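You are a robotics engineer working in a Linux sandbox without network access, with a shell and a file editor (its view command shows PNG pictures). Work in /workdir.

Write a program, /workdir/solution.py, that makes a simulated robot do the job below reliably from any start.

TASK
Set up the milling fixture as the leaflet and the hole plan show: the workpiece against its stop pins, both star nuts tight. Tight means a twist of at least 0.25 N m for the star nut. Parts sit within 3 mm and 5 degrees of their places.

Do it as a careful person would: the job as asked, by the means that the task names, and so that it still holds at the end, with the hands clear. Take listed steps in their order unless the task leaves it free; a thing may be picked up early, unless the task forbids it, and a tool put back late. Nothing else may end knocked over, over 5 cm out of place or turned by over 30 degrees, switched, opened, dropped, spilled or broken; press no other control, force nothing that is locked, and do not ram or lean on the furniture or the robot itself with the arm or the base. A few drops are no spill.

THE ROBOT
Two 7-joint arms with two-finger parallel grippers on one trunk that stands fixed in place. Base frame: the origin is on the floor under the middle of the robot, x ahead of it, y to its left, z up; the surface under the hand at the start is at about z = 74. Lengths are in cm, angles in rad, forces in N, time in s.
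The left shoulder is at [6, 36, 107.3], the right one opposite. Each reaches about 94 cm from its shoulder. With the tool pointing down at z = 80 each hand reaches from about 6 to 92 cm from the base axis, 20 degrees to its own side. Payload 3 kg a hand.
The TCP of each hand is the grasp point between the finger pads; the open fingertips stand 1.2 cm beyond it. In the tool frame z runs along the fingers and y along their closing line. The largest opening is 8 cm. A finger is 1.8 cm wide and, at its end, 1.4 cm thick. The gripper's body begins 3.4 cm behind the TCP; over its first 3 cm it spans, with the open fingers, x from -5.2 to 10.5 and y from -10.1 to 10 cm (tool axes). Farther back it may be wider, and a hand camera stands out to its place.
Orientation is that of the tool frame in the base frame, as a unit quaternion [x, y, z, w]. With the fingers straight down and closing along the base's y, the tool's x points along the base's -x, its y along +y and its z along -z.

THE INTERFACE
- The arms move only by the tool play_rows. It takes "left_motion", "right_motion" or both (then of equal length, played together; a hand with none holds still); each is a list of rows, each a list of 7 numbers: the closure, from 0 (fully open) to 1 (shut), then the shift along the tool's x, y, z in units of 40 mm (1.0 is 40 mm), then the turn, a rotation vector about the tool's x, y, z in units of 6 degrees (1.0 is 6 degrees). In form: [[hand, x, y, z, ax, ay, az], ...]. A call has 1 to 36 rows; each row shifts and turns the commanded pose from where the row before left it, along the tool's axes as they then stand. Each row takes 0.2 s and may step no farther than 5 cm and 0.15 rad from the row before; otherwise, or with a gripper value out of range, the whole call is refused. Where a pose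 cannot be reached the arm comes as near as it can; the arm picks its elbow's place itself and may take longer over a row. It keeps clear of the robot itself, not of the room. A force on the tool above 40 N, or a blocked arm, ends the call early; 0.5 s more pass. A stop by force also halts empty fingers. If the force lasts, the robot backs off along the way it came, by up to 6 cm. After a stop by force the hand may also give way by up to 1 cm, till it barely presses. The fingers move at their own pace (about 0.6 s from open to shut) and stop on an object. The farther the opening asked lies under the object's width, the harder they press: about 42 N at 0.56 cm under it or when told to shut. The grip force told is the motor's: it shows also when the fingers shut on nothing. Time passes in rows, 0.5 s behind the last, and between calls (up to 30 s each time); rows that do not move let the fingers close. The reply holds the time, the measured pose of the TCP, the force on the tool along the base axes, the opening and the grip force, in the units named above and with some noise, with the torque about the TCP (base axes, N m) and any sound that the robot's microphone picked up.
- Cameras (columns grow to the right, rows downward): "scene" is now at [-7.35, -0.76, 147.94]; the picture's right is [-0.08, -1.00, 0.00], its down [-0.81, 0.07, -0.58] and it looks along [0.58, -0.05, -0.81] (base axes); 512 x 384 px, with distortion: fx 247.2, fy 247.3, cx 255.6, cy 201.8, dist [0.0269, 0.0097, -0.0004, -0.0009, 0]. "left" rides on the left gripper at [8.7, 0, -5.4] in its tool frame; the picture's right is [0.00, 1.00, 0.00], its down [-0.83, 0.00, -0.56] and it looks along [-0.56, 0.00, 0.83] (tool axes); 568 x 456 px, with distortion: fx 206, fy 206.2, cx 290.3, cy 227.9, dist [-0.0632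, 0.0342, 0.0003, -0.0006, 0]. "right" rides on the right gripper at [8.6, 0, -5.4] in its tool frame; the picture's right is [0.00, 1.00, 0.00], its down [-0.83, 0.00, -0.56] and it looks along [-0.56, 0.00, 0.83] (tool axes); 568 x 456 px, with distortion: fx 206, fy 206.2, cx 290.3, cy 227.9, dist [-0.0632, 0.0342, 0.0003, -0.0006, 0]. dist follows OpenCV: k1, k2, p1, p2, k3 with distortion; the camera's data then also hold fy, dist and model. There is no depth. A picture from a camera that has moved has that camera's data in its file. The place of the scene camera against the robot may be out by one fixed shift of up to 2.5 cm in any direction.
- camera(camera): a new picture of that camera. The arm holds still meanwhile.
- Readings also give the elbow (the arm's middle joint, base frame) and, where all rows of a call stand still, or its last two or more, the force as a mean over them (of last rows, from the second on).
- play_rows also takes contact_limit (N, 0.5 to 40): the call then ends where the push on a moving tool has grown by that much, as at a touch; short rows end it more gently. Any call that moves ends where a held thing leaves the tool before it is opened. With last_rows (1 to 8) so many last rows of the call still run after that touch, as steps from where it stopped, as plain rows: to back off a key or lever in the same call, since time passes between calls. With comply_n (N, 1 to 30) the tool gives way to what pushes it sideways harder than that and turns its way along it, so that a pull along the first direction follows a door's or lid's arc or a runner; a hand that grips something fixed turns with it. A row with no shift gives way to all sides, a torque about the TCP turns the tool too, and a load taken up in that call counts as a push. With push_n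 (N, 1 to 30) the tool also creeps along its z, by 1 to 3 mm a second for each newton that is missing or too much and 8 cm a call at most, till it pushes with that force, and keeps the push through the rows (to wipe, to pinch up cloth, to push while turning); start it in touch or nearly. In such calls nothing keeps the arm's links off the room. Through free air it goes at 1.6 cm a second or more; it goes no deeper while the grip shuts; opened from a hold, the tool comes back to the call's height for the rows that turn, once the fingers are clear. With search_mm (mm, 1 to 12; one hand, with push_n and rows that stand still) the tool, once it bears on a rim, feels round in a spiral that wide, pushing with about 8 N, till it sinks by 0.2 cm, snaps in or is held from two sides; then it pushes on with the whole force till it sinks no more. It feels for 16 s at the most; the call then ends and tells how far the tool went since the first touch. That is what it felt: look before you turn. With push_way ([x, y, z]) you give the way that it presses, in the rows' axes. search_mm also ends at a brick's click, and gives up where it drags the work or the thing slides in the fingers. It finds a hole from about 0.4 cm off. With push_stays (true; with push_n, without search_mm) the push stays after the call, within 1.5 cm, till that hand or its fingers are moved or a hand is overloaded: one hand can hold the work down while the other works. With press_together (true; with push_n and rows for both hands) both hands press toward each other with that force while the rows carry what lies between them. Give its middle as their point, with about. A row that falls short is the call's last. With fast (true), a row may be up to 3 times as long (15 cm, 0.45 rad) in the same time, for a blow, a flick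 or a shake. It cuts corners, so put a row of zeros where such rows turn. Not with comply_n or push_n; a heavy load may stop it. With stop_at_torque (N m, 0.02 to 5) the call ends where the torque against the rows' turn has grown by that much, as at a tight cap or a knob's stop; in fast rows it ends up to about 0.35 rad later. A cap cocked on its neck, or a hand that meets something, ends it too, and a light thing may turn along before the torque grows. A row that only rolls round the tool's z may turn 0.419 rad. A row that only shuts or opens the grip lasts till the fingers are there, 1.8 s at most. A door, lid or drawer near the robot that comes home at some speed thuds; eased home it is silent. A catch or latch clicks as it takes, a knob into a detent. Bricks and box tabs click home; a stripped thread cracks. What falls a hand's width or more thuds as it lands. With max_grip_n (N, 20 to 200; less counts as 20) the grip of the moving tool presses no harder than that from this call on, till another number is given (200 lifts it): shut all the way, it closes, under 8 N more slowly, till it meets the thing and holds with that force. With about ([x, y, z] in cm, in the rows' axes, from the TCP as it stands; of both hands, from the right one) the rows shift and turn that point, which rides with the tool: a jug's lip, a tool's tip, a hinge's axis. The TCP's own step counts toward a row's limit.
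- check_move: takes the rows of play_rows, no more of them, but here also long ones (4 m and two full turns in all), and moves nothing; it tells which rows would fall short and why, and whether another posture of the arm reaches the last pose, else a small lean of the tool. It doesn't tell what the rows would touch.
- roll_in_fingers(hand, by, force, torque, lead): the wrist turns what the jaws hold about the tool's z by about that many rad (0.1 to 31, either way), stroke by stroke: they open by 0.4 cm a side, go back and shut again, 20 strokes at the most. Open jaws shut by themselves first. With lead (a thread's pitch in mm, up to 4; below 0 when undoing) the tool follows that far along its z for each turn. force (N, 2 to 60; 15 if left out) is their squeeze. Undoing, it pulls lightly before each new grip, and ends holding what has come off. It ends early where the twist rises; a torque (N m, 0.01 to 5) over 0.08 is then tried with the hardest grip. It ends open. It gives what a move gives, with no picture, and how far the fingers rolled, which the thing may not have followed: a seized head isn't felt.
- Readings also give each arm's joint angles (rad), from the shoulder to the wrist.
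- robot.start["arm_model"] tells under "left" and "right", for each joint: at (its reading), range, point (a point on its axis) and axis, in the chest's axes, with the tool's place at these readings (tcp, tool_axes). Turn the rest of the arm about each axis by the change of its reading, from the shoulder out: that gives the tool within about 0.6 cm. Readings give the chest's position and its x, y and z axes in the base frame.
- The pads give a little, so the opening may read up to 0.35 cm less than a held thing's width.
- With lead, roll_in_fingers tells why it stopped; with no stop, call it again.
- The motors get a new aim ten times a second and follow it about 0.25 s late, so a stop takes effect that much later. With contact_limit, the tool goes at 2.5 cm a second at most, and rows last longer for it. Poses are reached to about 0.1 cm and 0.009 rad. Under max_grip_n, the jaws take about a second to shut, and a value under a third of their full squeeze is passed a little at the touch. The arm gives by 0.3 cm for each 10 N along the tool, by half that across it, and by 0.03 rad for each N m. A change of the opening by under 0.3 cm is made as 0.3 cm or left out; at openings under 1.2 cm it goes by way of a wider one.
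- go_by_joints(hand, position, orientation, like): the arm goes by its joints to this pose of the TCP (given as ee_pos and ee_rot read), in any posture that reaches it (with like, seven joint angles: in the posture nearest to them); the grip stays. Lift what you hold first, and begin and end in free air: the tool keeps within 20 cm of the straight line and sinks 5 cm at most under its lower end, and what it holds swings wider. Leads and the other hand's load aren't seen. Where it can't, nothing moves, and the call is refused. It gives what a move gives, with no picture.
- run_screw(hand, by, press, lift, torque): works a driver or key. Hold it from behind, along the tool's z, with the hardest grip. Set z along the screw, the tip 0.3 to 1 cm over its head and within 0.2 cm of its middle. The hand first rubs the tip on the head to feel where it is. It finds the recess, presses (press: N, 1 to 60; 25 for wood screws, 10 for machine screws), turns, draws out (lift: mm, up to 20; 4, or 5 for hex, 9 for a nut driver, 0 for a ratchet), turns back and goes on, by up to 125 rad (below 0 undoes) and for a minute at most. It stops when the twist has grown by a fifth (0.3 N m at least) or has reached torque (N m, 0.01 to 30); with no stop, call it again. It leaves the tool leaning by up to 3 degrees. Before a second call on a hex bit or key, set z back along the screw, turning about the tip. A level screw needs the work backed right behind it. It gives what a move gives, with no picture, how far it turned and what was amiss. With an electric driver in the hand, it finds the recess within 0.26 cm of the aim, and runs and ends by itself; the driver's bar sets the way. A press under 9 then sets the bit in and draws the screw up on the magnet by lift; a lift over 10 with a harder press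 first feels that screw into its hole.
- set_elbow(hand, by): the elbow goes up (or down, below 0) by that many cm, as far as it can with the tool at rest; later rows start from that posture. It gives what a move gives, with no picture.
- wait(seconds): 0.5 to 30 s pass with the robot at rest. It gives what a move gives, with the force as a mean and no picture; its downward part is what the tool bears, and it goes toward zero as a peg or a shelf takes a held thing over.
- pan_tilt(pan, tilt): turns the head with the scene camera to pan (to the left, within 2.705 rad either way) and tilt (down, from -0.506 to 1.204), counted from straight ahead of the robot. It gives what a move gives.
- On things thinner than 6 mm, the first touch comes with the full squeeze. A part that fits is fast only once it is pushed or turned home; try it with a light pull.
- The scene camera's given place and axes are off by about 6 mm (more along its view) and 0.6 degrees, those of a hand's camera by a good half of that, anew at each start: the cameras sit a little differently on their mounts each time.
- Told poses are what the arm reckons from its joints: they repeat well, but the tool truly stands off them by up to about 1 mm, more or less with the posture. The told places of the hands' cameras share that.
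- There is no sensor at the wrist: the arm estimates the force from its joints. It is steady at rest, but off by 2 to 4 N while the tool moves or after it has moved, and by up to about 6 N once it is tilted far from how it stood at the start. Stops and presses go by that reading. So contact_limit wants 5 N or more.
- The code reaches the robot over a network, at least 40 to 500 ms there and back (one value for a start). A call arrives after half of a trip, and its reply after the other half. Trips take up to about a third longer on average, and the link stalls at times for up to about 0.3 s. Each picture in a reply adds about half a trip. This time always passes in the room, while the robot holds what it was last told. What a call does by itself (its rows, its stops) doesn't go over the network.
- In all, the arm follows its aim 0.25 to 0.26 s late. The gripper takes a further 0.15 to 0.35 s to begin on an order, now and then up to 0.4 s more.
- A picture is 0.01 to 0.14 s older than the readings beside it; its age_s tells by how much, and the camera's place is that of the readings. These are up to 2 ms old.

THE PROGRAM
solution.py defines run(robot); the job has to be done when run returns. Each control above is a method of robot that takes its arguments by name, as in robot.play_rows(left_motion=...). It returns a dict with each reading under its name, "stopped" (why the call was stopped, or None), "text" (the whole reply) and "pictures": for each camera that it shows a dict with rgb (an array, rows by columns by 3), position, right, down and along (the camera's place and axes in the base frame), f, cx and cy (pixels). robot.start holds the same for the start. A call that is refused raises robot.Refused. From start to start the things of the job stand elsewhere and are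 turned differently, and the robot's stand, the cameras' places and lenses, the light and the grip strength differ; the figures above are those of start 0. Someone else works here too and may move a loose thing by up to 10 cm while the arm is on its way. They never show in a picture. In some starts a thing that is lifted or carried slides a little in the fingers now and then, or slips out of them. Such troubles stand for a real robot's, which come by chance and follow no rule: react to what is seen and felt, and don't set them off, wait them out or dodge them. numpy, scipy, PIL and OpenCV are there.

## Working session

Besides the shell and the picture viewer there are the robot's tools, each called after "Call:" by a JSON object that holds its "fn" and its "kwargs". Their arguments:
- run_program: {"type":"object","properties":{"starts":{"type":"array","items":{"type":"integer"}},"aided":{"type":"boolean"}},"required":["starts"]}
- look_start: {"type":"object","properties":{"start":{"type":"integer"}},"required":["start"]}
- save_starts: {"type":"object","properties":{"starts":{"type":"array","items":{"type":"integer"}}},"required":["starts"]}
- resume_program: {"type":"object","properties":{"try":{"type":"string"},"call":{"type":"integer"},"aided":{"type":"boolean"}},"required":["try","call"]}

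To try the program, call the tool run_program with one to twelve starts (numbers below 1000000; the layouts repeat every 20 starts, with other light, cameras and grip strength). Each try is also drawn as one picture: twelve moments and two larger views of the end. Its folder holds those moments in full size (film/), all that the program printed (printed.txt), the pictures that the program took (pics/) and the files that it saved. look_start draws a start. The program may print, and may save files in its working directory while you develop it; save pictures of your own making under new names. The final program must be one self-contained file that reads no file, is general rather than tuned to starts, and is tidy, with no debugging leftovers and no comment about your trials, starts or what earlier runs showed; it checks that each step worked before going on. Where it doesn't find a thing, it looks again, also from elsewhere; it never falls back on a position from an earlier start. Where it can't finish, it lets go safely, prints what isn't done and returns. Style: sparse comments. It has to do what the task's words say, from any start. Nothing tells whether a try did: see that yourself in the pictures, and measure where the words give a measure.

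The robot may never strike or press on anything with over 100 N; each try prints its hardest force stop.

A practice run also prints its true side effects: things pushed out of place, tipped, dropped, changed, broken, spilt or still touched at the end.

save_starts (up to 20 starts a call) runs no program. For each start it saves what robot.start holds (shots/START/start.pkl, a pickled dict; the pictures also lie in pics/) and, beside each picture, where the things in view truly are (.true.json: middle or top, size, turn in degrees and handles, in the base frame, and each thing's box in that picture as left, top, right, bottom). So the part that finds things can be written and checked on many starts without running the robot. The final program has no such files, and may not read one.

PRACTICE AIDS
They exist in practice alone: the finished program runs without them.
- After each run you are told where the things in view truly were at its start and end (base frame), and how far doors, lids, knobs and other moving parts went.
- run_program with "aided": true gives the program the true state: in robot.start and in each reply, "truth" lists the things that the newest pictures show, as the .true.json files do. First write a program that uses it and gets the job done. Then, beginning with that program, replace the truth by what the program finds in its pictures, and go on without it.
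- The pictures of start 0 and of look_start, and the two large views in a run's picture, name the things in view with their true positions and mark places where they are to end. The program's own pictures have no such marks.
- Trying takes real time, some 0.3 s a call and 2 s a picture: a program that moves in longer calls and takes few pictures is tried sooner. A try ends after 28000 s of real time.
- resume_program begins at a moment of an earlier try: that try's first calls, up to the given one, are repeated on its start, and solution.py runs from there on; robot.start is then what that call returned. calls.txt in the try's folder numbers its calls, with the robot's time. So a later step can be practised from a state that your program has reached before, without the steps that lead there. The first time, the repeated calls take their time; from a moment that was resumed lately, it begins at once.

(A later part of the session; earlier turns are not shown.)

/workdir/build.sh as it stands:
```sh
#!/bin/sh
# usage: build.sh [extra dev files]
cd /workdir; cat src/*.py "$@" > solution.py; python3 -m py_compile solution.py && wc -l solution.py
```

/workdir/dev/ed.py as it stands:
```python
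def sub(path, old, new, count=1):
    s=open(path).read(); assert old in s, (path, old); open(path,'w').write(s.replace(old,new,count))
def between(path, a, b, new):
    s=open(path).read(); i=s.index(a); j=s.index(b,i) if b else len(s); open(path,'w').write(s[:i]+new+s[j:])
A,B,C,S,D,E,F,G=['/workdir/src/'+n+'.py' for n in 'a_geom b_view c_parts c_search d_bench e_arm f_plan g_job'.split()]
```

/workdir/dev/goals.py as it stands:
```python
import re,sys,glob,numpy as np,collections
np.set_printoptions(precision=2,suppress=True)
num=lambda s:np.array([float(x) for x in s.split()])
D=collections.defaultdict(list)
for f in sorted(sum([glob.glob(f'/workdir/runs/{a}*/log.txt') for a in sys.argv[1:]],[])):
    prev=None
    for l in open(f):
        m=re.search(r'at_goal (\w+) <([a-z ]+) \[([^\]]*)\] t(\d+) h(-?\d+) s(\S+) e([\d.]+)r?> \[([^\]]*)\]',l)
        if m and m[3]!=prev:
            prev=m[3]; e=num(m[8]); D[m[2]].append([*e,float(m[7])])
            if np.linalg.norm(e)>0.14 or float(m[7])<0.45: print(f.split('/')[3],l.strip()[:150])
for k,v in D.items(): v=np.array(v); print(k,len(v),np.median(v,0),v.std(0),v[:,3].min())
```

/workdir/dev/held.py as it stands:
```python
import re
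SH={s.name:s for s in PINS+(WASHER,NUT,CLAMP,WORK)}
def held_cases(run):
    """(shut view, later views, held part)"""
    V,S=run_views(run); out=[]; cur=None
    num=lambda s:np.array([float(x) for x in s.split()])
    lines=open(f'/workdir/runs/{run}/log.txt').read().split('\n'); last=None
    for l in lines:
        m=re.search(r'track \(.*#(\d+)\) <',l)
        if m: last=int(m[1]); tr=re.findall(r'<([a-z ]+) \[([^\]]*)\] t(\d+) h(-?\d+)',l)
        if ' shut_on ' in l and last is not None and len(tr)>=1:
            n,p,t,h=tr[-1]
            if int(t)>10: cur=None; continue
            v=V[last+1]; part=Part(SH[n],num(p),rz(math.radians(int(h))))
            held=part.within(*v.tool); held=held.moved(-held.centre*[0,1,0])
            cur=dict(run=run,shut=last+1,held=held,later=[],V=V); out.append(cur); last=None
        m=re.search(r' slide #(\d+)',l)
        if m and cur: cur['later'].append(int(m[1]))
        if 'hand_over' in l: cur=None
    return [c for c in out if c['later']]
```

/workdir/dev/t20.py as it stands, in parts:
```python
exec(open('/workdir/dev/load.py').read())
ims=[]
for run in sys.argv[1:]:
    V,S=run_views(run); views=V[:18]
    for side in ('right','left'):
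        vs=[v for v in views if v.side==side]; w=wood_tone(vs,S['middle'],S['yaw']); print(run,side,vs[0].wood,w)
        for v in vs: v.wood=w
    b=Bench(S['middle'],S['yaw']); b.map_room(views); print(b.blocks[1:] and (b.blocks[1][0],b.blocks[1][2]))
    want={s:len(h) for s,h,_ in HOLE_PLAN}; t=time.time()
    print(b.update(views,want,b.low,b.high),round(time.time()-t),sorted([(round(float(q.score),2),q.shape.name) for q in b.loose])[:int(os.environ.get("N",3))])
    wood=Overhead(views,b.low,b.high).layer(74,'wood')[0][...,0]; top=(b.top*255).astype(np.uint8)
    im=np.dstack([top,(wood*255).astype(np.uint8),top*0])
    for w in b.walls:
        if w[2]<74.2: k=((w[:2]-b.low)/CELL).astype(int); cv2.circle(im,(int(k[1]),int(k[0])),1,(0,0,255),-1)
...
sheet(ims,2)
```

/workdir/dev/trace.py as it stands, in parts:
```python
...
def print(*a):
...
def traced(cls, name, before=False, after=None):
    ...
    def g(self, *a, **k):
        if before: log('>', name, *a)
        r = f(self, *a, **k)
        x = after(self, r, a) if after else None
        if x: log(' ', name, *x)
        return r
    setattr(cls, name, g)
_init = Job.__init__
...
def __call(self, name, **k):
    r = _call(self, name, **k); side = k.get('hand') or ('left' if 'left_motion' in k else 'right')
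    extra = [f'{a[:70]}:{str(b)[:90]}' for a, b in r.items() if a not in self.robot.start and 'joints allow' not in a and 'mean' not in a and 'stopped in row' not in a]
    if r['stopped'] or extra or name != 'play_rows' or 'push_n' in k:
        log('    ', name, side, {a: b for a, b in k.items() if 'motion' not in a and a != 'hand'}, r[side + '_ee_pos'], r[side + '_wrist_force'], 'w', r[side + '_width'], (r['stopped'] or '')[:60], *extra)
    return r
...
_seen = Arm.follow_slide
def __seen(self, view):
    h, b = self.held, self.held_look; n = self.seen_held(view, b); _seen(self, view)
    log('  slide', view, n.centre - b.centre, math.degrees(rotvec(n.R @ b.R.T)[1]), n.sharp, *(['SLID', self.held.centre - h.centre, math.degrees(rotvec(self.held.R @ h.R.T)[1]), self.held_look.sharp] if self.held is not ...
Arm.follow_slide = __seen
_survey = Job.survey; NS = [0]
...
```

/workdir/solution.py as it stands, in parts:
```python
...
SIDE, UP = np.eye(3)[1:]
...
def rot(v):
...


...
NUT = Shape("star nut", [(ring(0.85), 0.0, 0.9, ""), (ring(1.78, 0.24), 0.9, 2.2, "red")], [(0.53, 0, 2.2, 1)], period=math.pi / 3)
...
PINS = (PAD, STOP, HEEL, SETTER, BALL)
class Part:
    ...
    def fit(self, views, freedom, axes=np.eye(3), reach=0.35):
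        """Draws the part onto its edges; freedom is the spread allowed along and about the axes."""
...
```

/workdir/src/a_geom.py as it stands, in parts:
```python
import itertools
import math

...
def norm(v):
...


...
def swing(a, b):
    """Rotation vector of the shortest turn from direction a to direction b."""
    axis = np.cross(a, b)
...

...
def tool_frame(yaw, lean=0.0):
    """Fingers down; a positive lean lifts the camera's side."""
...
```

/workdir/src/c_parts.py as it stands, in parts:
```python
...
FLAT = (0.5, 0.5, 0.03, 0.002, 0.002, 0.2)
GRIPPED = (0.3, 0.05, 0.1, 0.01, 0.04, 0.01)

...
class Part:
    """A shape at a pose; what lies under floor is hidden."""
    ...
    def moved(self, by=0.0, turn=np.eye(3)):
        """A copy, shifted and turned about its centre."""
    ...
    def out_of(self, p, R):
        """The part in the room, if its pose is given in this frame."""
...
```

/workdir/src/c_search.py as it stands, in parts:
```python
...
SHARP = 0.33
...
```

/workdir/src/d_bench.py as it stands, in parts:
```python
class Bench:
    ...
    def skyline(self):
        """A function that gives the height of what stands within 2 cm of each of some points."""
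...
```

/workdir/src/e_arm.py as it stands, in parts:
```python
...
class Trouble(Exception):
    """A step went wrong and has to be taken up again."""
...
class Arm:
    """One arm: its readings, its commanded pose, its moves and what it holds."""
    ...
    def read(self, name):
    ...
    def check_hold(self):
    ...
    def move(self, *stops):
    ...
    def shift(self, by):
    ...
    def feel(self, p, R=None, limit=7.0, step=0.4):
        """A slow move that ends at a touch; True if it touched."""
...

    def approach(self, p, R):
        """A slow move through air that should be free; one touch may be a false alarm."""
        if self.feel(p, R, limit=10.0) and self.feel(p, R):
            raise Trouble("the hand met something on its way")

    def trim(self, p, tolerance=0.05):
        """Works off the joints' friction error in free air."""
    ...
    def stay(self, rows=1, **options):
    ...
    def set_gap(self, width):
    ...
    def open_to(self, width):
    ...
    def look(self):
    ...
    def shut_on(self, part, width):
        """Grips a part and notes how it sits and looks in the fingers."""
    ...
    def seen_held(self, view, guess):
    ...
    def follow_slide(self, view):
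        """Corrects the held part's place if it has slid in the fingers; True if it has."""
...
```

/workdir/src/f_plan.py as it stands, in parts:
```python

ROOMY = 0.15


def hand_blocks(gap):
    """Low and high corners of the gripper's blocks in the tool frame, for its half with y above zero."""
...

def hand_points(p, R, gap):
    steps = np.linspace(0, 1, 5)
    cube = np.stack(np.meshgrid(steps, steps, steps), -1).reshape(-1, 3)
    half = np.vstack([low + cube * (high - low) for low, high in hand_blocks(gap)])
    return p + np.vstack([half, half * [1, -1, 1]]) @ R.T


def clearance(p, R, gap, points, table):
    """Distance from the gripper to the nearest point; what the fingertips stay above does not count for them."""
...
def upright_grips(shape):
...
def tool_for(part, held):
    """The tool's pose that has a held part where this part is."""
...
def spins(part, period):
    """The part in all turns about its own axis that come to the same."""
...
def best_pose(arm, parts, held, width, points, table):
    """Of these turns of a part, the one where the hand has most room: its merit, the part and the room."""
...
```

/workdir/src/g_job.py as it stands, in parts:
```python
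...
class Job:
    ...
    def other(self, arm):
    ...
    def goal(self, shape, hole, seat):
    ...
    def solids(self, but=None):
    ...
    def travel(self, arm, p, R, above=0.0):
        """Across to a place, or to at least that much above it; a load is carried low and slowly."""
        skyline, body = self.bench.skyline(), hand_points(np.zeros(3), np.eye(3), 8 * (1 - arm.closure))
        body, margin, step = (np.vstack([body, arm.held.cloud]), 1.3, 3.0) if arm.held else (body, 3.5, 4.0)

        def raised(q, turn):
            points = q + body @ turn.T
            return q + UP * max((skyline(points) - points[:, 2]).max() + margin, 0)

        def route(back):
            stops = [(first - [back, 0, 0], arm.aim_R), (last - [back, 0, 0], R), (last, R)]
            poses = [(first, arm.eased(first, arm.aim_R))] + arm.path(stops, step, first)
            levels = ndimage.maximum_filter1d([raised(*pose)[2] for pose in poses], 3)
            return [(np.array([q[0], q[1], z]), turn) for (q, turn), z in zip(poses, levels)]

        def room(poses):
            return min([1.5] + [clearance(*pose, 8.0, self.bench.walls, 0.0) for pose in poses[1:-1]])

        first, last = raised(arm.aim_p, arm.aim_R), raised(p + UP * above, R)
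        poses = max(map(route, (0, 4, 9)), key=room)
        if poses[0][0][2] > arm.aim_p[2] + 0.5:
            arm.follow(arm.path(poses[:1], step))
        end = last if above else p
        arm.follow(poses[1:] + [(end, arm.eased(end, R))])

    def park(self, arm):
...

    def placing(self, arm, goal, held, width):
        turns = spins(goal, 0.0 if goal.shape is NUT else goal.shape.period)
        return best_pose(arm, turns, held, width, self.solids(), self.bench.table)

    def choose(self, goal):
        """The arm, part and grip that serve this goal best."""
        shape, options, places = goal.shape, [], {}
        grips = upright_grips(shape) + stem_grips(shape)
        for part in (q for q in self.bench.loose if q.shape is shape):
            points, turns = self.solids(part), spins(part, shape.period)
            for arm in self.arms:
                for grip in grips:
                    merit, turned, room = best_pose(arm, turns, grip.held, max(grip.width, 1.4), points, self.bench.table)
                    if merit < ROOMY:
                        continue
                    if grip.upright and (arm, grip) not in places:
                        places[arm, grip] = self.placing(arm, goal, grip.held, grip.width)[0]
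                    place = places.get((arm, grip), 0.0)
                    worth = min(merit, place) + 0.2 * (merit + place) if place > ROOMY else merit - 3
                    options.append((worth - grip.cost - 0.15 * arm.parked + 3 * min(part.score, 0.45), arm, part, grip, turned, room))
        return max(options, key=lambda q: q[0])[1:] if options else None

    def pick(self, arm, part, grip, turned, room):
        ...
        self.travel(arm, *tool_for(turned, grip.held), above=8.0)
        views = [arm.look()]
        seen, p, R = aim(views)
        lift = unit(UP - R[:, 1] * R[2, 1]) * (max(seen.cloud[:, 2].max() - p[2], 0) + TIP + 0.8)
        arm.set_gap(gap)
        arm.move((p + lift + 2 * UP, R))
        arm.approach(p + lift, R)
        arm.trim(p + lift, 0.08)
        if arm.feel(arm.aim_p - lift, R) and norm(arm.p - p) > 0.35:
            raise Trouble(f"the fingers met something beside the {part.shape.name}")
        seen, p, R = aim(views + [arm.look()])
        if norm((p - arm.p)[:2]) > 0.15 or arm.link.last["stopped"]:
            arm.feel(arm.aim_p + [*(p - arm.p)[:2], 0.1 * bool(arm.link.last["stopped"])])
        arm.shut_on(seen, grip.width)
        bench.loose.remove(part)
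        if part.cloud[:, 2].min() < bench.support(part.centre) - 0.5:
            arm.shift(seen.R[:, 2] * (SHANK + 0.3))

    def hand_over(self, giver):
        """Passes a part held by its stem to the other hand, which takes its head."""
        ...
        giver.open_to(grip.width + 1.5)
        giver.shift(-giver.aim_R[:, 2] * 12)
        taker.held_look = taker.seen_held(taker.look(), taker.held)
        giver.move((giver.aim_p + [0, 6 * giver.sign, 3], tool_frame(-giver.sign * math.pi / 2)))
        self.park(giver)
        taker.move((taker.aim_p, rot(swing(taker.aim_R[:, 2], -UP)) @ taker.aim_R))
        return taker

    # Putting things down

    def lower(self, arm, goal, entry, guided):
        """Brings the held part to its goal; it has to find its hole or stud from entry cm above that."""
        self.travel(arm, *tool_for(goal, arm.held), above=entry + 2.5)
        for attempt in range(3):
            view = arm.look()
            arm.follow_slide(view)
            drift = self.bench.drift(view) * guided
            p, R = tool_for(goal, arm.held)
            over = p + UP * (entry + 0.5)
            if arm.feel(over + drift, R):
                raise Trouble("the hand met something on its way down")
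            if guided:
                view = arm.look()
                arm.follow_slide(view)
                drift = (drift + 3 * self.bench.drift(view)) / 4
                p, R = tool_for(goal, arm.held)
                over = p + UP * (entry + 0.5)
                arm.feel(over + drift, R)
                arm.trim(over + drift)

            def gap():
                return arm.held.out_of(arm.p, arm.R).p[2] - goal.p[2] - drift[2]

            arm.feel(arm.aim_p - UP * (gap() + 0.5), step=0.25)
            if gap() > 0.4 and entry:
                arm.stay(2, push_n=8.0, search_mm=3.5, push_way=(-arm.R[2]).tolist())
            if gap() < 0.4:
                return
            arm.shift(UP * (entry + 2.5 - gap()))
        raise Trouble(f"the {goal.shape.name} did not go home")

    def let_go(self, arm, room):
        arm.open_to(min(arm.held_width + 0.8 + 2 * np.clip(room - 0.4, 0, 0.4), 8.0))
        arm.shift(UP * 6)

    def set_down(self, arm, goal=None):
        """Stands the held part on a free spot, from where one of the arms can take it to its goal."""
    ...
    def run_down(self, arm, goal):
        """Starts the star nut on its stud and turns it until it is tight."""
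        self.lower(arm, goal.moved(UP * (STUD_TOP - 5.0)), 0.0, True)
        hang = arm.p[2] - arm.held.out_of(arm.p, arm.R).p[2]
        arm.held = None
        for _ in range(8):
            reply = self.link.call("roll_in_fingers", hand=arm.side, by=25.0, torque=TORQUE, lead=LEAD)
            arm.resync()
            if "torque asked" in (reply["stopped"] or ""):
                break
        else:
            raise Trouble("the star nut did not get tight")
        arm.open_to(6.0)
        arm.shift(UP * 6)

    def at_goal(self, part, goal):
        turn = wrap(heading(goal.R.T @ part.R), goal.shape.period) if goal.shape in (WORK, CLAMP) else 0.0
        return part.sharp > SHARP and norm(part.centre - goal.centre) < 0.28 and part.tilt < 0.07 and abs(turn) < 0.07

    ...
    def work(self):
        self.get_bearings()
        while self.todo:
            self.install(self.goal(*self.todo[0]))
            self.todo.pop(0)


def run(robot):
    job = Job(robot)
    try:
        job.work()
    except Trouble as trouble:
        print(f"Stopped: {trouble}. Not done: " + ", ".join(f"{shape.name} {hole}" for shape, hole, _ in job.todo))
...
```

```bash
cd /workdir && grep -h -e 'shut_on.*star nut' -e '  lower <star' -e roll_in runs/01[45]*/log.txt | sed 's/roll_in_fingers//; s/{by.*lead:1.25}//; s/stops so far.*N//; s/s0.00 e0.00//g; s/  */ /g' | cut -c1-150; for r in 21 24 29 36 39; do ./why 015_start$r 'slipped' 5 0 3; done
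```

```text
 476.5 shut_on R(y35 l0) 3.42 <star nut [-0.01 -0.00 2.38] t180 h180 s0.00> <star nut [-0.11 -0.03 2.44] t179 h-180 s0.63>
 486.0 lower <star nut [55.42 9.02 82.06] t0 h30 s0.00> R(y30 l0) q (0.07 0.87 0.80 1.68 -0.75 0.93 0.64)
 551.0 right (55.44 9.11 83.90) (1.70 0.30 1.30) w 5.22 fingers rolled:17.628 strokes:7
 613.8 right (55.45 9.03 83.50) (0.20 -0.60 1.10) w 5.22 fingers rolled:15.708 strokes:6
 649.6 right (55.45 9.05 83.36) (1.20 -0.20 0.90) w 5.25 the twist at the wrist rose to the torque asked for fingers rolled:3.63 strokes:4
 664.8 shut_on R(y3 l0) 3.42 <star nut [-0.01 -0.00 2.31] t180 h-180 s0.00> <star nut [-0.07 -0.00 2.35] t179 h-180 s0.46>
 675.5 lower <star nut [55.48 -9.00 82.08] t0 h-0 s0.00> R(y-0 l0) q (0.39 0.41 0.11 2.17 -0.08 0.56 0.56)
 741.0 right (55.49 -8.98 83.93) (-0.30 -0.20 0.50) w 5.22 fingers rolled:17.628 strokes:7
 804.8 right (55.52 -8.85 83.69) (2.30 0.20 0.30) w 5.25 fingers rolled:15.708 strokes:6
 840.4 right (55.47 -8.90 83.61) (1.50 0.90 -2.20) w 5.34 the twist at the wrist rose to the torque asked for fingers rolled:3.63 strokes:4
 525.1 shut_on R(y96 l0) 3.43 <star nut [-0.04 -0.00 2.41] t180 h180 s0.00> <star nut [-0.06 0.00 2.42] t180 h180 s0.19>
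 534.7 lower <star nut [45.51 9.10 82.17] t0 h90 s0.00> R(y90 l0) q (0.24 0.59 0.63 2.01 -0.54 0.70 -0.36)
 600.3 right (45.47 9.08 84.04) (-0.30 0.00 1.10) w 5.21 fingers rolled:18.675 strokes:7
 665.8 right (45.46 9.12 83.72) (-0.50 0.10 -0.60) w 5.21 fingers rolled:15.708 strokes:6
 691.9 right (45.47 9.03 83.58) (-0.10 0.10 0.80) w 5.21 the twist at the wrist rose to the torque asked for fingers rolled:2.356 strokes:3
 705.4 shut_on R(y8 l0) 3.43 <star nut [-0.04 0.00 2.31] t180 h180 s0.00> <star nut [-0.12 0.07 2.32] t180 h180 s0.31>
 716.0 lower <star nut [45.49 -9.02 82.16] t0 h15 s0.00> R(y15 l0) q (0.68 0.23 -0.07 2.48 0.05 0.44 0.30)
 783.4 right (45.49 -8.91 83.92) (-0.70 0.20 0.20) w 5.21 fingers rolled:17.802 strokes:7
 849.3 right (45.50 -8.88 83.58) (-1.20 -0.60 0.60) w 5.25 fingers rolled:15.708 strokes:6
 886.1 right (45.48 -8.93 83.45) (0.40 -0.80 1.30) w 5.21 the twist at the wrist rose to the torque asked for fingers rolled:3.63 strokes:4
 670.8 shut_on R(y-42 l0) 3.41 <star nut [-0.08 0.00 2.33] t180 h-180 > <star nut [-0.19 -0.07 2.37] t180 h180 s0.00 e0.72>
 684.3 lower <star nut [45.57 -5.99 82.12] t0 h-30 > R(y-30 l0) q (-0.03 0.33 0.63 2.40 -0.41 0.51 1.47)
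 748.0 right (45.49 -6.00 84.16) (0.00 -1.60 -1.50) w 5.23 fingers rolled:16.057 strokes:6
 813.0 right (45.47 -6.01 83.81) (-0.60 -1.50 -0.60) w 5.23 fingers rolled:15.882 strokes:6
 850.5 right (45.48 -6.02 83.65) (0.90 -1.80 -1.30) w 5.23 the twist at the wrist rose to the torque asked for fingers rolled:4.8 strokes:4
 867.2 shut_on R(y52 l0) 3.42 <star nut [0.01 0.00 2.32] t180 h180 > <star nut [-0.06 0.04 2.33] t180 h-180 s0.00 e0.87>
 880.5 lower <star nut [45.48 -24.05 82.05] t0 h60 > R(y60 l0) q (0.69 0.10 -0.38 2.69 0.08 0.37 -0.81)
 947.1 right (45.48 -24.00 83.92) (-0.90 -1.60 -0.90) w 5.23 fingers rolled:18.326 strokes:7
1012.6 right (45.50 -24.06 83.56) (-1.20 -2.50 -1.20) w 5.24 fingers rolled:15.708 strokes:6
1048.7 right (45.52 -24.03 83.49) (1.00 -1.90 -2.70) w 5.33 the twist at the wrist rose to the torque asked for fingers rolled:3.037 strokes:4
 729.8 shut_on R(y14 l0) 3.44 <star nut [-0.02 -0.00 2.28] t180 h-180 > <star nut [-0.06 -0.01 2.31] t179 h-180 s0.00 e0.85>
 741.1 lower <star nut [45.62 4.06 82.10] t0 h15 > R(y15 l0) q (0.82 0.41 -0.03 2.17 0.02 0.56 0.51)
 808.1 right (45.47 4.07 84.06) (-0.10 -1.00 -0.60) w 5.33 fingers rolled:17.628 strokes:7
 874.7 right (45.49 3.99 83.78) (-0.70 -0.80 -0.10) w 5.33 fingers rolled:15.708 strokes:6
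 911.6 right (45.46 4.02 83.67) (-1.00 -1.40 0.00) w 5.24 the twist at the wrist rose to the torque asked for fingers rolled:3.63 strokes:4
 929.0 shut_on R(y121 l0) 3.40 <star nut [0.07 -0.00 2.32] t180 h-180 > <star nut [0.05 -0.02 2.32] t180 h180 s0.00 e0.73>
 942.8 lower <star nut [45.49 -14.03 82.13] t0 h120 > R(y120 l0) q (0.62 0.17 -0.10 2.56 0.04 0.41 -1.62)
1012.5 right (45.47 -13.99 83.96) (-0.90 -1.60 -0.50) w 5.24 fingers rolled:19.722 strokes:7
1078.1 right (45.50 -13.93 83.66) (0.00 -1.10 -0.10) w 5.24 fingers rolled:15.708 strokes:6
1103.5 right (45.48 -13.98 83.62) (0.50 -0.60 -0.60) w 5.33 the twist at the wrist rose to the torque asked for fingers rolled:1.501 strokes:3
 714.5 shut_on R(y83 l0) 3.38 <star nut [0.01 -0.00 2.33] t180 h-180 > <star nut [-0.15 0.09 2.40] t179 h-180 s0.00 e0.58>
 728.8 lower <star nut [55.37 -0.90 82.20] t0 h75 > R(y75 l2) q (0.40 0.52 0.23 1.98 -0.22 0.70 -0.53)
 732.6 right (55.46 -0.96 84.64) (0.30 -3.30 -1.20) w 3.43 the force on the tool passed its limit at 40 N (the readings fingers rolled:0.192 strokes:1
 804.0 right (55.45 -0.99 84.48) (0.40 1.30 0.00) w 5.30 fingers rolled:18.5 strokes:7
 872.2 right (55.53 -0.96 84.27) (-1.80 0.50 0.40) w 5.20 fingers rolled:15.708 strokes:6
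 900.5 right (55.48 -0.98 84.16) (0.30 0.30 -0.30) w 5.20 the twist at the wrist rose to the torque asked for fingers rolled:2.356 strokes:3
 920.0 shut_on R(y2 l1) 3.42 <star nut [0.07 -0.00 2.37] t180 h180 > <star nut [-0.08 0.01 2.42] t180 h180 s0.00 e0.85>
 932.7 lower <star nut [55.34 -19.01 82.05] t0 h0 > R(y0 l0) q (0.54 0.32 -0.20 2.33 0.12 0.49 0.24)
1002.8 right (55.50 -18.94 84.01) (2.80 -0.10 0.60) w 5.34 fingers rolled:17.802 strokes:7
1070.0 right (55.46 -19.00 83.74) (0.60 0.30 0.60) w 5.24 fingers rolled:15.708 strokes:6
1107.6 right (55.46 -18.96 83.65) (-0.30 -0.30 -2.60) w 5.34 the twist at the wrist rose to the torque asked for fingers rolled:3.211 strokes:4
 466.7 shut_on R(y110 l0) 3.42 <star nut [0.03 -0.00 2.34] t180 h-180 > <star nut [-0.02 -0.08 2.38] t179 h180 s0.00 e0.64>
 476.6 lower <star nut [55.50 -0.94 82.21] t0 h105 > R(y105 l0) q (0.16 0.56 0.47 1.99 -0.39 0.68 -0.96)
 542.4 right (55.52 -0.92 84.03) (-0.60 -0.20 1.00) w 5.24 fingers rolled:19.199 strokes:7
 607.0 right (55.51 -0.99 83.73) (-2.20 1.00 0.90) w 5.24 fingers rolled:15.708 strokes:6
 632.1 right (55.49 -0.92 83.69) (-0.90 0.50 1.50) w 5.34 the twist at the wrist rose to the torque asked for fingers rolled:1.937 strokes:3
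 646.7 shut_on R(y16 l0) 3.43 <star nut [-0.02 -0.00 2.30] t180 h180 > <star nut [-0.13 -0.01 2.36] t179 h-180 s0.00 e0.81>
 655.5 lower <star nut [55.60 -18.93 82.18] t0 h15 > R(y15 l0) q (0.37 0.32 -0.04 2.32 0.02 0.50 0.06)
 721.2 right (55.55 -18.95 84.14) (-1.70 -0.50 1.60) w 5.24 fingers rolled:17.977 strokes:7
 785.3 right (55.53 -18.94 83.87) (-0.10 0.70 0.20) w 5.24 fingers rolled:15.708 strokes:6
 820.2 right (55.55 -18.89 83.84) (-0.70 0.80 0.00) w 5.24 the twist at the wrist rose to the torque asked for fingers rolled:3.211 strokes:4
 486.7 shut_on R(y20 l0) 3.39 <star nut [0.04 0.00 2.40] t180 h180 > <star nut [-0.00 -0.05 2.43] t180 h-180 s0.00 e0.85>
 496.9 lower <star nut [45.47 -5.93 82.08] t0 h15 > R(y15 l0) q (-0.06 0.34 0.66 2.40 -0.44 0.50 0.70)
 563.6 right (45.47 -5.96 84.06) (-1.00 1.30 0.50) w 5.24 fingers rolled:16.93 strokes:6
 633.2 right (45.48 -5.99 83.56) (-1.50 1.30 1.30) w 5.33 fingers rolled:16.581 strokes:6
 692.6 right (45.50 -6.02 83.44) (-0.60 0.10 -0.20) w 5.26 the twist at the wrist rose to the torque asked for fingers rolled:2.443 strokes:4
 711.0 shut_on R(y-70 l0) 3.40 <star nut [-0.02 0.00 2.35] t180 h180 > <star nut [-0.06 0.03 2.38] t180 h-180 s0.00 e0.79>
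 719.7 lower <star nut [45.55 -24.01 82.06] t0 h-60 > R(y-60 l0) q (0.24 0.09 0.06 2.69 -0.02 0.36 1.36)
 785.5 right (45.49 -23.98 83.85) (0.00 1.50 -0.50) w 5.25 fingers rolled:16.057 strokes:6
 852.0 right (45.49 -24.02 83.36) (0.00 0.40 -0.20) w 5.35 fingers rolled:15.708 strokes:6
 891.0 right (45.47 -24.00 83.19) (-1.20 1.10 -0.30) w 5.35 the twist at the wrist rose to the torque asked for fingers rolled:5.166 strokes:4
 331.7 track (#54) <workpiece [35.31 -38.08 73.96] t0 h0 s0.78 e0.79r>
 338.6 track (#54 #55) <workpiece [35.30 -38.07 73.99] t0 h0 s0.72 e0.73r>
 341.2 shut_on R(y0 l0) 5.55 <workpiece [-0.04 0.00 1.43] t180 h180 s0.00 e0.00> <workpiece [-0.01 -0.04 1.41] t180 h180 s0.00 e0.64>
 341.2 > lower right <workpiece [44.27 -15.31 77.39] t0 h90 s0.00 e0.00> 0.00 True
 345.0 right {} (38.35 -30.26 84.89) (0.00 -4.70 -1.50) w 0.00 stopped in row 6 (right hand): the held thing left the tool;
!! the workpiece slipped out; trying again
 286.9 track (#52) <stop pin [40.75 22.22 74.57] t0 h-1 s0.56 e0.59r>
 294.0 track (#52 #53) <stop pin [40.78 22.23 74.58] t0 h-2 s0.63 e0.65r>
 295.9 shut_on R(y0 l0) 2.00 <stop pin [-0.09 0.00 4.18] t180 h-180 s0.00 e0.00> <stop pin [-0.21 0.03 4.18] t178 h-180 s0.00 e0.70>
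 297.6 > lower left <stop pin [48.59 1.03 74.75] t0 h-15 s0.00 e0.00> 1.50 True
 300.4 left {} (44.73 11.18 83.63) (0.60 0.70 0.80) w 0.00 stopped in row 5 (left hand): the held thing left the tool; 
!! the stop pin slipped out; trying again
--
 626.3 track (#101) <washer [54.99 -47.19 74.06] t0 h2 s0.73 e0.76r>
 632.2 track (#101 #102) <washer [55.00 -47.18 74.08] t0 h2 s0.69 e0.70r>
 634.8 shut_on R(y30 l0) 2.47 <washer [0.06 -0.00 1.33] t180 h-180 s0.00 e0.00> <washer [0.00 -0.03 1.33] t179 h-180 s0.00 e0.73>
 634.8 > lower right <washer [45.58 4.03 80.45] t0 h30 s0.00 e0.00> 1.80 True
 636.8 right {} (55.04 -47.18 79.64) (-0.50 -0.80 -1.00) w 0.00 stopped in row 2 (right hand): the held thing left the tool;
!! the washer slipped out; trying again
```

```bash
cd /workdir && python3 - <<'EOF'
exec(open('dev/ed.py').read())
between(G,"    def placing(self, arm, goal, held, width):","    def choose",'''    def placing(self, arm, goal, held, width):
        """The best turn of a goal for this hold; a star nut has to sit on the wrist's axis."""
        if goal.shape is NUT and (held.R[2, 2] > -0.999 or norm(held.p[:2]) > 0.15):
            return -1.0, None, 0.0
        turns = spins(goal, 0.0 if goal.shape is NUT else goal.shape.period)
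        return best_pose(arm, turns, held, width, self.solids(), self.bench.table)

''')
between(G,"    def lower(self, arm, goal, entry, guided):","    def let_go",'''    def lower(self, arm, goal, entry, guided):
        """Brings the held part to its goal; it has to find its hole or stud from entry cm above that."""
        def sight():
            view = arm.look()
            if arm.follow_slide(view) and guided and self.placing(arm, goal, arm.held, arm.held_width)[0] < 0:
                raise Trouble(f"the {goal.shape.name} has slid in the fingers")
            p, R = tool_for(goal, arm.held)
            return p + UP * (entry + 0.5), R, self.bench.drift(view) * guided

        def gap():
            return arm.held.out_of(arm.p, arm.R).p[2] - goal.p[2] - drift[2]

        self.travel(arm, *tool_for(goal, arm.held), above=entry + 2.5)
        for _ in range(3):
            over, R, drift = sight()
            arm.approach(over + drift, R)
            if guided:
                over, R, nearer = sight()
                drift = (drift + 3 * nearer) / 4
                arm.feel(over + drift, R)
                arm.trim(over + drift)
            arm.feel(arm.aim_p - UP * (gap() + 0.5), step=0.25)
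            if gap() > 0.3 and entry:
                arm.stay(2, push_n=8.0, search_mm=3.5, push_way=(-arm.R[2]).tolist())
            if gap() < 0.4:
                return
            arm.shift(UP * (entry + 2.5 - gap()))
        raise Trouble(f"the {goal.shape.name} did not go home")

''')
sub(G,'''        hang = arm.p[2] - arm.held.out_of(arm.p, arm.R).p[2]
''','')
sub(G,"norm(part.centre - goal.centre) < 0.28 and","norm(part.centre - goal.centre) < (0.16 if goal.shape in PINS else 0.25) and")
sub('dev/trace.py',"h, b = self.held, self.held_look; n = self.seen_held(view, b); _seen(self, view)","h, b = self.held, self.held_look; n = self.seen_held(view, b); r = _seen(self, view)")
sub('dev/trace.py',"Arm.follow_slide = __seen","    return r\nArm.follow_slide = __seen")
sub('dev/trace.py',"and 'stopped in row' not in a]","and 'stopped in row' not in a and 'stops so far' not in a and a != 'truth']")
EOF
sed -n '/def hand_over/,/Putting things/p' src/g_job.py | head -5; cat dev/p2.py; ./lg 014_start8 hand_over 24
```

```text
    def hand_over(self, giver):
        """Passes a part held by its stem to the other hand, which takes its head."""
        taker, shape, options = self.other(giver), giver.held.shape, []
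        grip = upright_grips(shape)[0]
        place = np.array([min(self.bench.middle[0] - 8, 45), 0.0, self.bench.table + 21])

def run(robot):
    np.set_printoptions(precision=1,suppress=True,linewidth=200)
    J=Job(robot); out=[]
    J.get_bearings(); B=J.bench; L=J.arms[1]
    def things():
        r=robot.camera(camera='scene'); return [t for t in r.get('truth',[]) if t['name'] in ('rest pad','stop pin','heel post','tool setter','datum ball')]
    conds=[(1,1,0),(6,1,0),(1,4,0),(6,4,0),(1,1,1),(3,1,0),(4,1,1),(1,1,1),(3,2,0),(1,2,0)]
    for k,shape in enumerate((HEEL,STOP,PAD,HEEL,STOP,PAD,STOP,PAD,SETTER,BALL)):
        h,step,edge=conds[k]
        try:
            ch=J.choose(J.goal(shape,'C3',-1.5))
            if not ch or not ch[2].upright: continue
            arm=ch[0]; J.park(J.other(arm)); J.park(arm); before=things()
            J.pick(*ch)
            top,R,half=B.blocks[1]
            spot=np.array([top[0]-5.2,top[1]+3*(k-5),B.table+2]) if edge else B.free_spots(1)[0]
            p=spot+UP*h-arm.R@arm.held.p
            J.travel(arm,p+[0,3*step,0],arm.aim_R)
            arm.held=None
            rows=[[1.0,*(np.array([0,-step,0])@arm.R/4),0,0,0] for i in range(6)]
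            for r in rows[1:]: r[0]=0.5
            J.link.call('play_rows',**{arm.side+'_motion':rows}); arm.resync(); arm.closure=0; arm.shift(UP*8); J.link.call('wait',seconds=3.0); J.park(arm)
            new=[t for t in things() if all(norm(np.array(t['centre'])-u['centre'])>0.5 for u in before)]
            out.append(f"{shape.name} h{h} v{step*5} edge{edge} at {spot[:2]} -> "+str([(t['name'],np.round(np.array(t['centre'])-spot,1).tolist(),t['tilt']) for t in new]))
            for t in new: B.placed.append(Part(NUT,np.array(t['centre'])-UP,np.eye(3)))
        except Trouble as e:
            out.append(f'trouble {e}'); arm.open_to(8.0)
    open('log.txt','w').write('\n'.join(out))
 246.9 > hand_over left
 255.1   slide #55 [-0.07 0.01 -0.03] 0.53 0.50
 266.6   shut_on R(y91 l42) 2.03 <stop pin [0.11 0.00 3.42] t180 h-180 s0.00> <stop pin [0.05 0.02 3.34] t177 h-180 s0.40>
 276.5 > lower right <stop pin [48.49 -5.93 74.77] t0 h180 s0.00> 1.50 True
 279.8   slide #59 [-0.01 -0.07 -0.06] -0.34 0.55
 279.8   drift #59 [0.01 0.01 -0.00]
 283.0   slide #60 [-0.03 -0.06 -0.02] -0.36 0.53
 283.0   drift #60 [-0.01 0.00 -0.01]
 288.1      play_rows right {contact_limit:7.00} (48.35 -5.89 79.29) (-0.40 -2.10 1.10) w 2.03 stopped in row 6 (right hand): the force on the tool changed
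 296.0      play_rows right {push_n:8.00 search_mm:3.50 push_way:(-0.00 0.00 1.00)} (48.26 -5.90 78.02) (-1.20 -2.10 1.10) w 2.03 stopped in row 2 (right hand): it sank and bears again, or i the right tool went
 296.0   lower <stop pin [48.43 -5.97 74.65] t1 h-180 s0.00> R(y-180 l1) q (0.75 0.47 -0.11 2.31 0.14 0.34 -2.63)
 299.6   drift #61 [-0.00 0.02 0.00]
 299.6   at_goal True <stop pin [48.50 -5.89 74.77] t0 h-90 s0.50> [0.01 0.04 -0.00]
 299.6   at_goal True <stop pin [48.50 -5.89 74.77] t0 h-90 s0.50> [0.01 0.04 -0.00]
 299.6 > install <workpiece [44.64 0.12 77.47] t0 h-90 s0.00>
 299.6 > pick right <workpiece [30.74 -32.49 74.04] t0 h61 s0.66r> grip([-0.67 0.00 1.67] c0.38 True) <workpiece [30.74 -32.49 74.04] t0 h61 s0.00> 1.95
 304.7   track (#62) <workpiece [30.74 -32.45 74.04] t0 h61 s0.80r>
 310.4   track (#62 #63) <workpiece [30.73 -32.44 74.03] t0 h61 s0.78r>
 312.3   shut_on R(y61 l22) 5.60 <workpiece [-0.65 -0.00 1.73] t158 h180 s0.00> <workpiece [-0.67 0.05 1.72] t158 h-180 s0.71>
 312.3 > lower right <workpiece [44.29 -0.23 77.47] t0 h90 s0.00> 0.00 True
 316.7   slide #65 [-0.05 -0.02 -0.03] -0.09 0.61
 316.7   drift #65 [0.00 0.03 -0.01]
 320.4   slide #66 [-0.03 -0.02 0.01] 0.03 0.68
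 320.4   drift #66 [-0.02 0.03 -0.02]
```

```bash
cd /workdir && python3 - <<'EOF'
exec(open('dev/ed.py').read())
sub(F,'''def hand_points(p, R, gap):
    steps = np.linspace(0, 1, 5)
    cube = np.stack(np.meshgrid(steps, steps, steps), -1).reshape(-1, 3)
    half = np.vstack([low + cube * (high - low) for low, high in hand_blocks(gap)])
    return p + np.vstack([half, half * [1, -1, 1]]) @ R.T
''','''def hand_points(gap, blocks=slice(None)):
    cube = np.array(list(itertools.product(np.linspace(0, 1, 5), repeat=3)))
    half = np.vstack([low + cube * (high - low) for low, high in hand_blocks(gap)[blocks]])
    return np.vstack([half, half * [1, -1, 1]])
''')
sub(F,"ROOMY = 0.15\n","ROOMY = 0.15\nFINGERS, BODY = slice(3), slice(3, None)\n")
open(F,'a').write('''

def meeting(giver, taker, grip, place):
    """The giver's pose, and the turn of its part, for passing the part at this place with both hands leaning alike."""
    options = []
    for part in spins(giver.held, giver.held.shape.period):
        p, R = tool_for(part, grip.held)
        fingers, body = (clearance(p, R, grip.width + 1.6, hand_points(giver.held_width, blocks), -100.0) for blocks in (FINGERS, BODY))
        lean = math.acos(np.clip(R[2, 2], -1, 1)) / 2
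        pointing = np.array([0, -giver.sign * math.sin(lean), -math.cos(lean)])
        for twist in np.arange(0, 2 * math.pi, math.pi / 12):
            frame = rot(swing(-UP, pointing)) @ tool_frame(twist)
            origin = place - frame @ part.centre
            slack = min(giver.slack(origin, frame), taker.slack(origin + frame @ p, frame @ R), 0.5)
            facing = (frame @ R)[:, 2] @ (pointing * [1, -1, 1])
            options.append((min(body, 2.0) + 2 * min(fingers, 0.2) + 3 * slack + 10 * facing, origin, frame, part))
    return max(options, key=lambda q: q[0])[1:]
''')
sub(G,"hand_points(np.zeros(3), np.eye(3), 8 * (1 - arm.closure))","hand_points(8 * (1 - arm.closure))")
between(G,"    def hand_over(self, giver):","    # Putting things down",'''    def hand_over(self, giver):
        """Passes a part held by its stem to the other hand, which takes its head."""
        taker, grip = self.other(giver), upright_grips(giver.held.shape)[0]
        origin, frame, turned = meeting(giver, taker, grip, np.array([self.bench.middle[0] - 8, 0.0, self.bench.table + 14]))
        p, R = tool_for(turned, grip.held)
        both = origin + np.vstack([hand_points(8.0), p + hand_points(8.0) @ R.T]) @ frame.T
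        self.travel(giver, origin + UP * ((self.bench.skyline()(both) - both[:, 2]).max() + 4), frame)
        giver.follow_slide(giver.look())
        part = Part(turned.shape, giver.held.p, rot(swing(turned.R[:, 2], giver.held.R[:, 2])) @ turned.R).out_of(giver.p, giver.R)
        p, R = tool_for(part, grip.held)
        back = -R[:, 2] * (part.shape.height + 0.5)
        try:
            taker.set_gap(8.0)
            taker.move((p + 4 * back + 3 * UP, R), (p + back, R))
            seen = part.moved().fit([taker.look()], NEARLY)
            part = seen if seen.sharp > SHARP else part
            p, R = tool_for(part, grip.held)
            taker.set_gap(grip.width + 1.6)
            taker.move((p + back, R))
            taker.trim(p + back, 0.08)
            taker.reach_round(taker.aim_p - back, R)
            giver.check_hold()
            taker.shut_on(part, grip.width)
        finally:
            self.withdraw(giver if taker.held else taker, grip.width + 1.6)
        taker.held_look = taker.seen_held(taker.look(), taker.held)
        return taker

    def withdraw(self, arm, gap):
        arm.open_to(gap)
        arm.shift(-arm.aim_R[:, 2] * 12)
        arm.move((arm.aim_p + [0, 6 * arm.sign, 3], tool_frame(-arm.sign * math.pi / 2)))
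        self.park(arm)

''')
sub(C,"GRIPPED = (","NEARLY = (0.15, 0.15, 0.15, 0.05, 0.05, 0.05)\nGRIPPED = (")
sub(E,'''    def approach(self, p, R):
        """A slow move through air that should be free; one touch may be a false alarm."""
        if self.feel(p, R, limit=10.0) and self.feel(p, R):
            raise Trouble("the hand met something on its way")
''','''    def approach(self, p, R, spare=0.1):
        """A slow move through air that should be free but for its last bit; one touch may be a false alarm."""
        for _ in range(2):
            if not self.feel(p, R) or norm(self.p - p) < spare:
                return
        raise Trouble("the hand met something on its way")
''')
sub(G,"taker.reach_round(taker.aim_p - back, R)","taker.approach(taker.aim_p - back, R, 0.5)")
sub(G,'''        if arm.feel(arm.aim_p - lift, R) and norm(arm.p - p) > 0.35:
            raise Trouble(f"the fingers met something beside the {part.shape.name}")
''','''        arm.approach(arm.aim_p - lift, R, 0.35)
''')
sub(G,"if norm((p - arm.p)[:2]) > 0.15 or","if norm((p - arm.p)[:2]) > 0.11 or")
between(G,"def run(robot):",None,'''def run(robot):
    job = Job(robot)
    try:
        job.work()
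    except Trouble as trouble:
        print(f"Stopped: {trouble}. Not done: " + ", ".join(f"{shape.name} {hole}" for shape, hole, _ in job.todo))
    job.stand_clear()
''')
sub(G,'''            self.todo.pop(0)
''','''            self.todo.pop(0)

    def stand_clear(self):
        for arm in sorted(self.arms, key=lambda a: a.held is None):
            for step in [self.set_down, self.put_by] * (arm.held is not None) + [self.park]:
                with contextlib.suppress(Trouble):
                    step(arm)
''')
EOF
grep -n "def recover" -A 8 src/g_job.py
```

```text
388:    def recover(self, arm, goal):
389-        place = arm.p
390-        if arm.held:
391-            self.set_down(arm, goal)
392-        else:
393-            arm.open_to(min(max(arm.read("width") + 1.0, 3.0), 8.0))
394-            self.hunt(arm, place)
395-
396-    def attempt(self, goal):
```

```bash
cd /workdir && python3 - <<'EOF'
exec(open('dev/ed.py').read())
between(G,"    def stand_clear(self):","def run(robot)",'''    def stand_clear(self):
        for arm in self.arms:
            with contextlib.suppress(Trouble):
                if arm.held:
                    self.set_down(arm)
        for arm in self.arms:
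            with contextlib.suppress(Trouble):
                self.park(arm)


''')
sub(A,"import itertools\n","import contextlib\nimport itertools\n")
sub(G,'''        if merit < ROOMY:
            raise Trouble(f"there is no room to put the {shape.name} down")
''','''        if merit < ROOMY:
            arm.feel(arm.aim_p - UP * (arm.p[2] - table))
            self.let_go(arm, 0.0)
            raise Trouble(f"there was no open place for the {shape.name}")
''')
sub(G,'''            taker.move((p + 4 * back + 3 * UP, R), (p + back, R))
''','''            self.travel(taker, p + 4 * back + 3 * UP, R)
            taker.move((p + back, R))
''')
EOF
./build.sh dev/trace.py
```

```text
1586 solution.py
```

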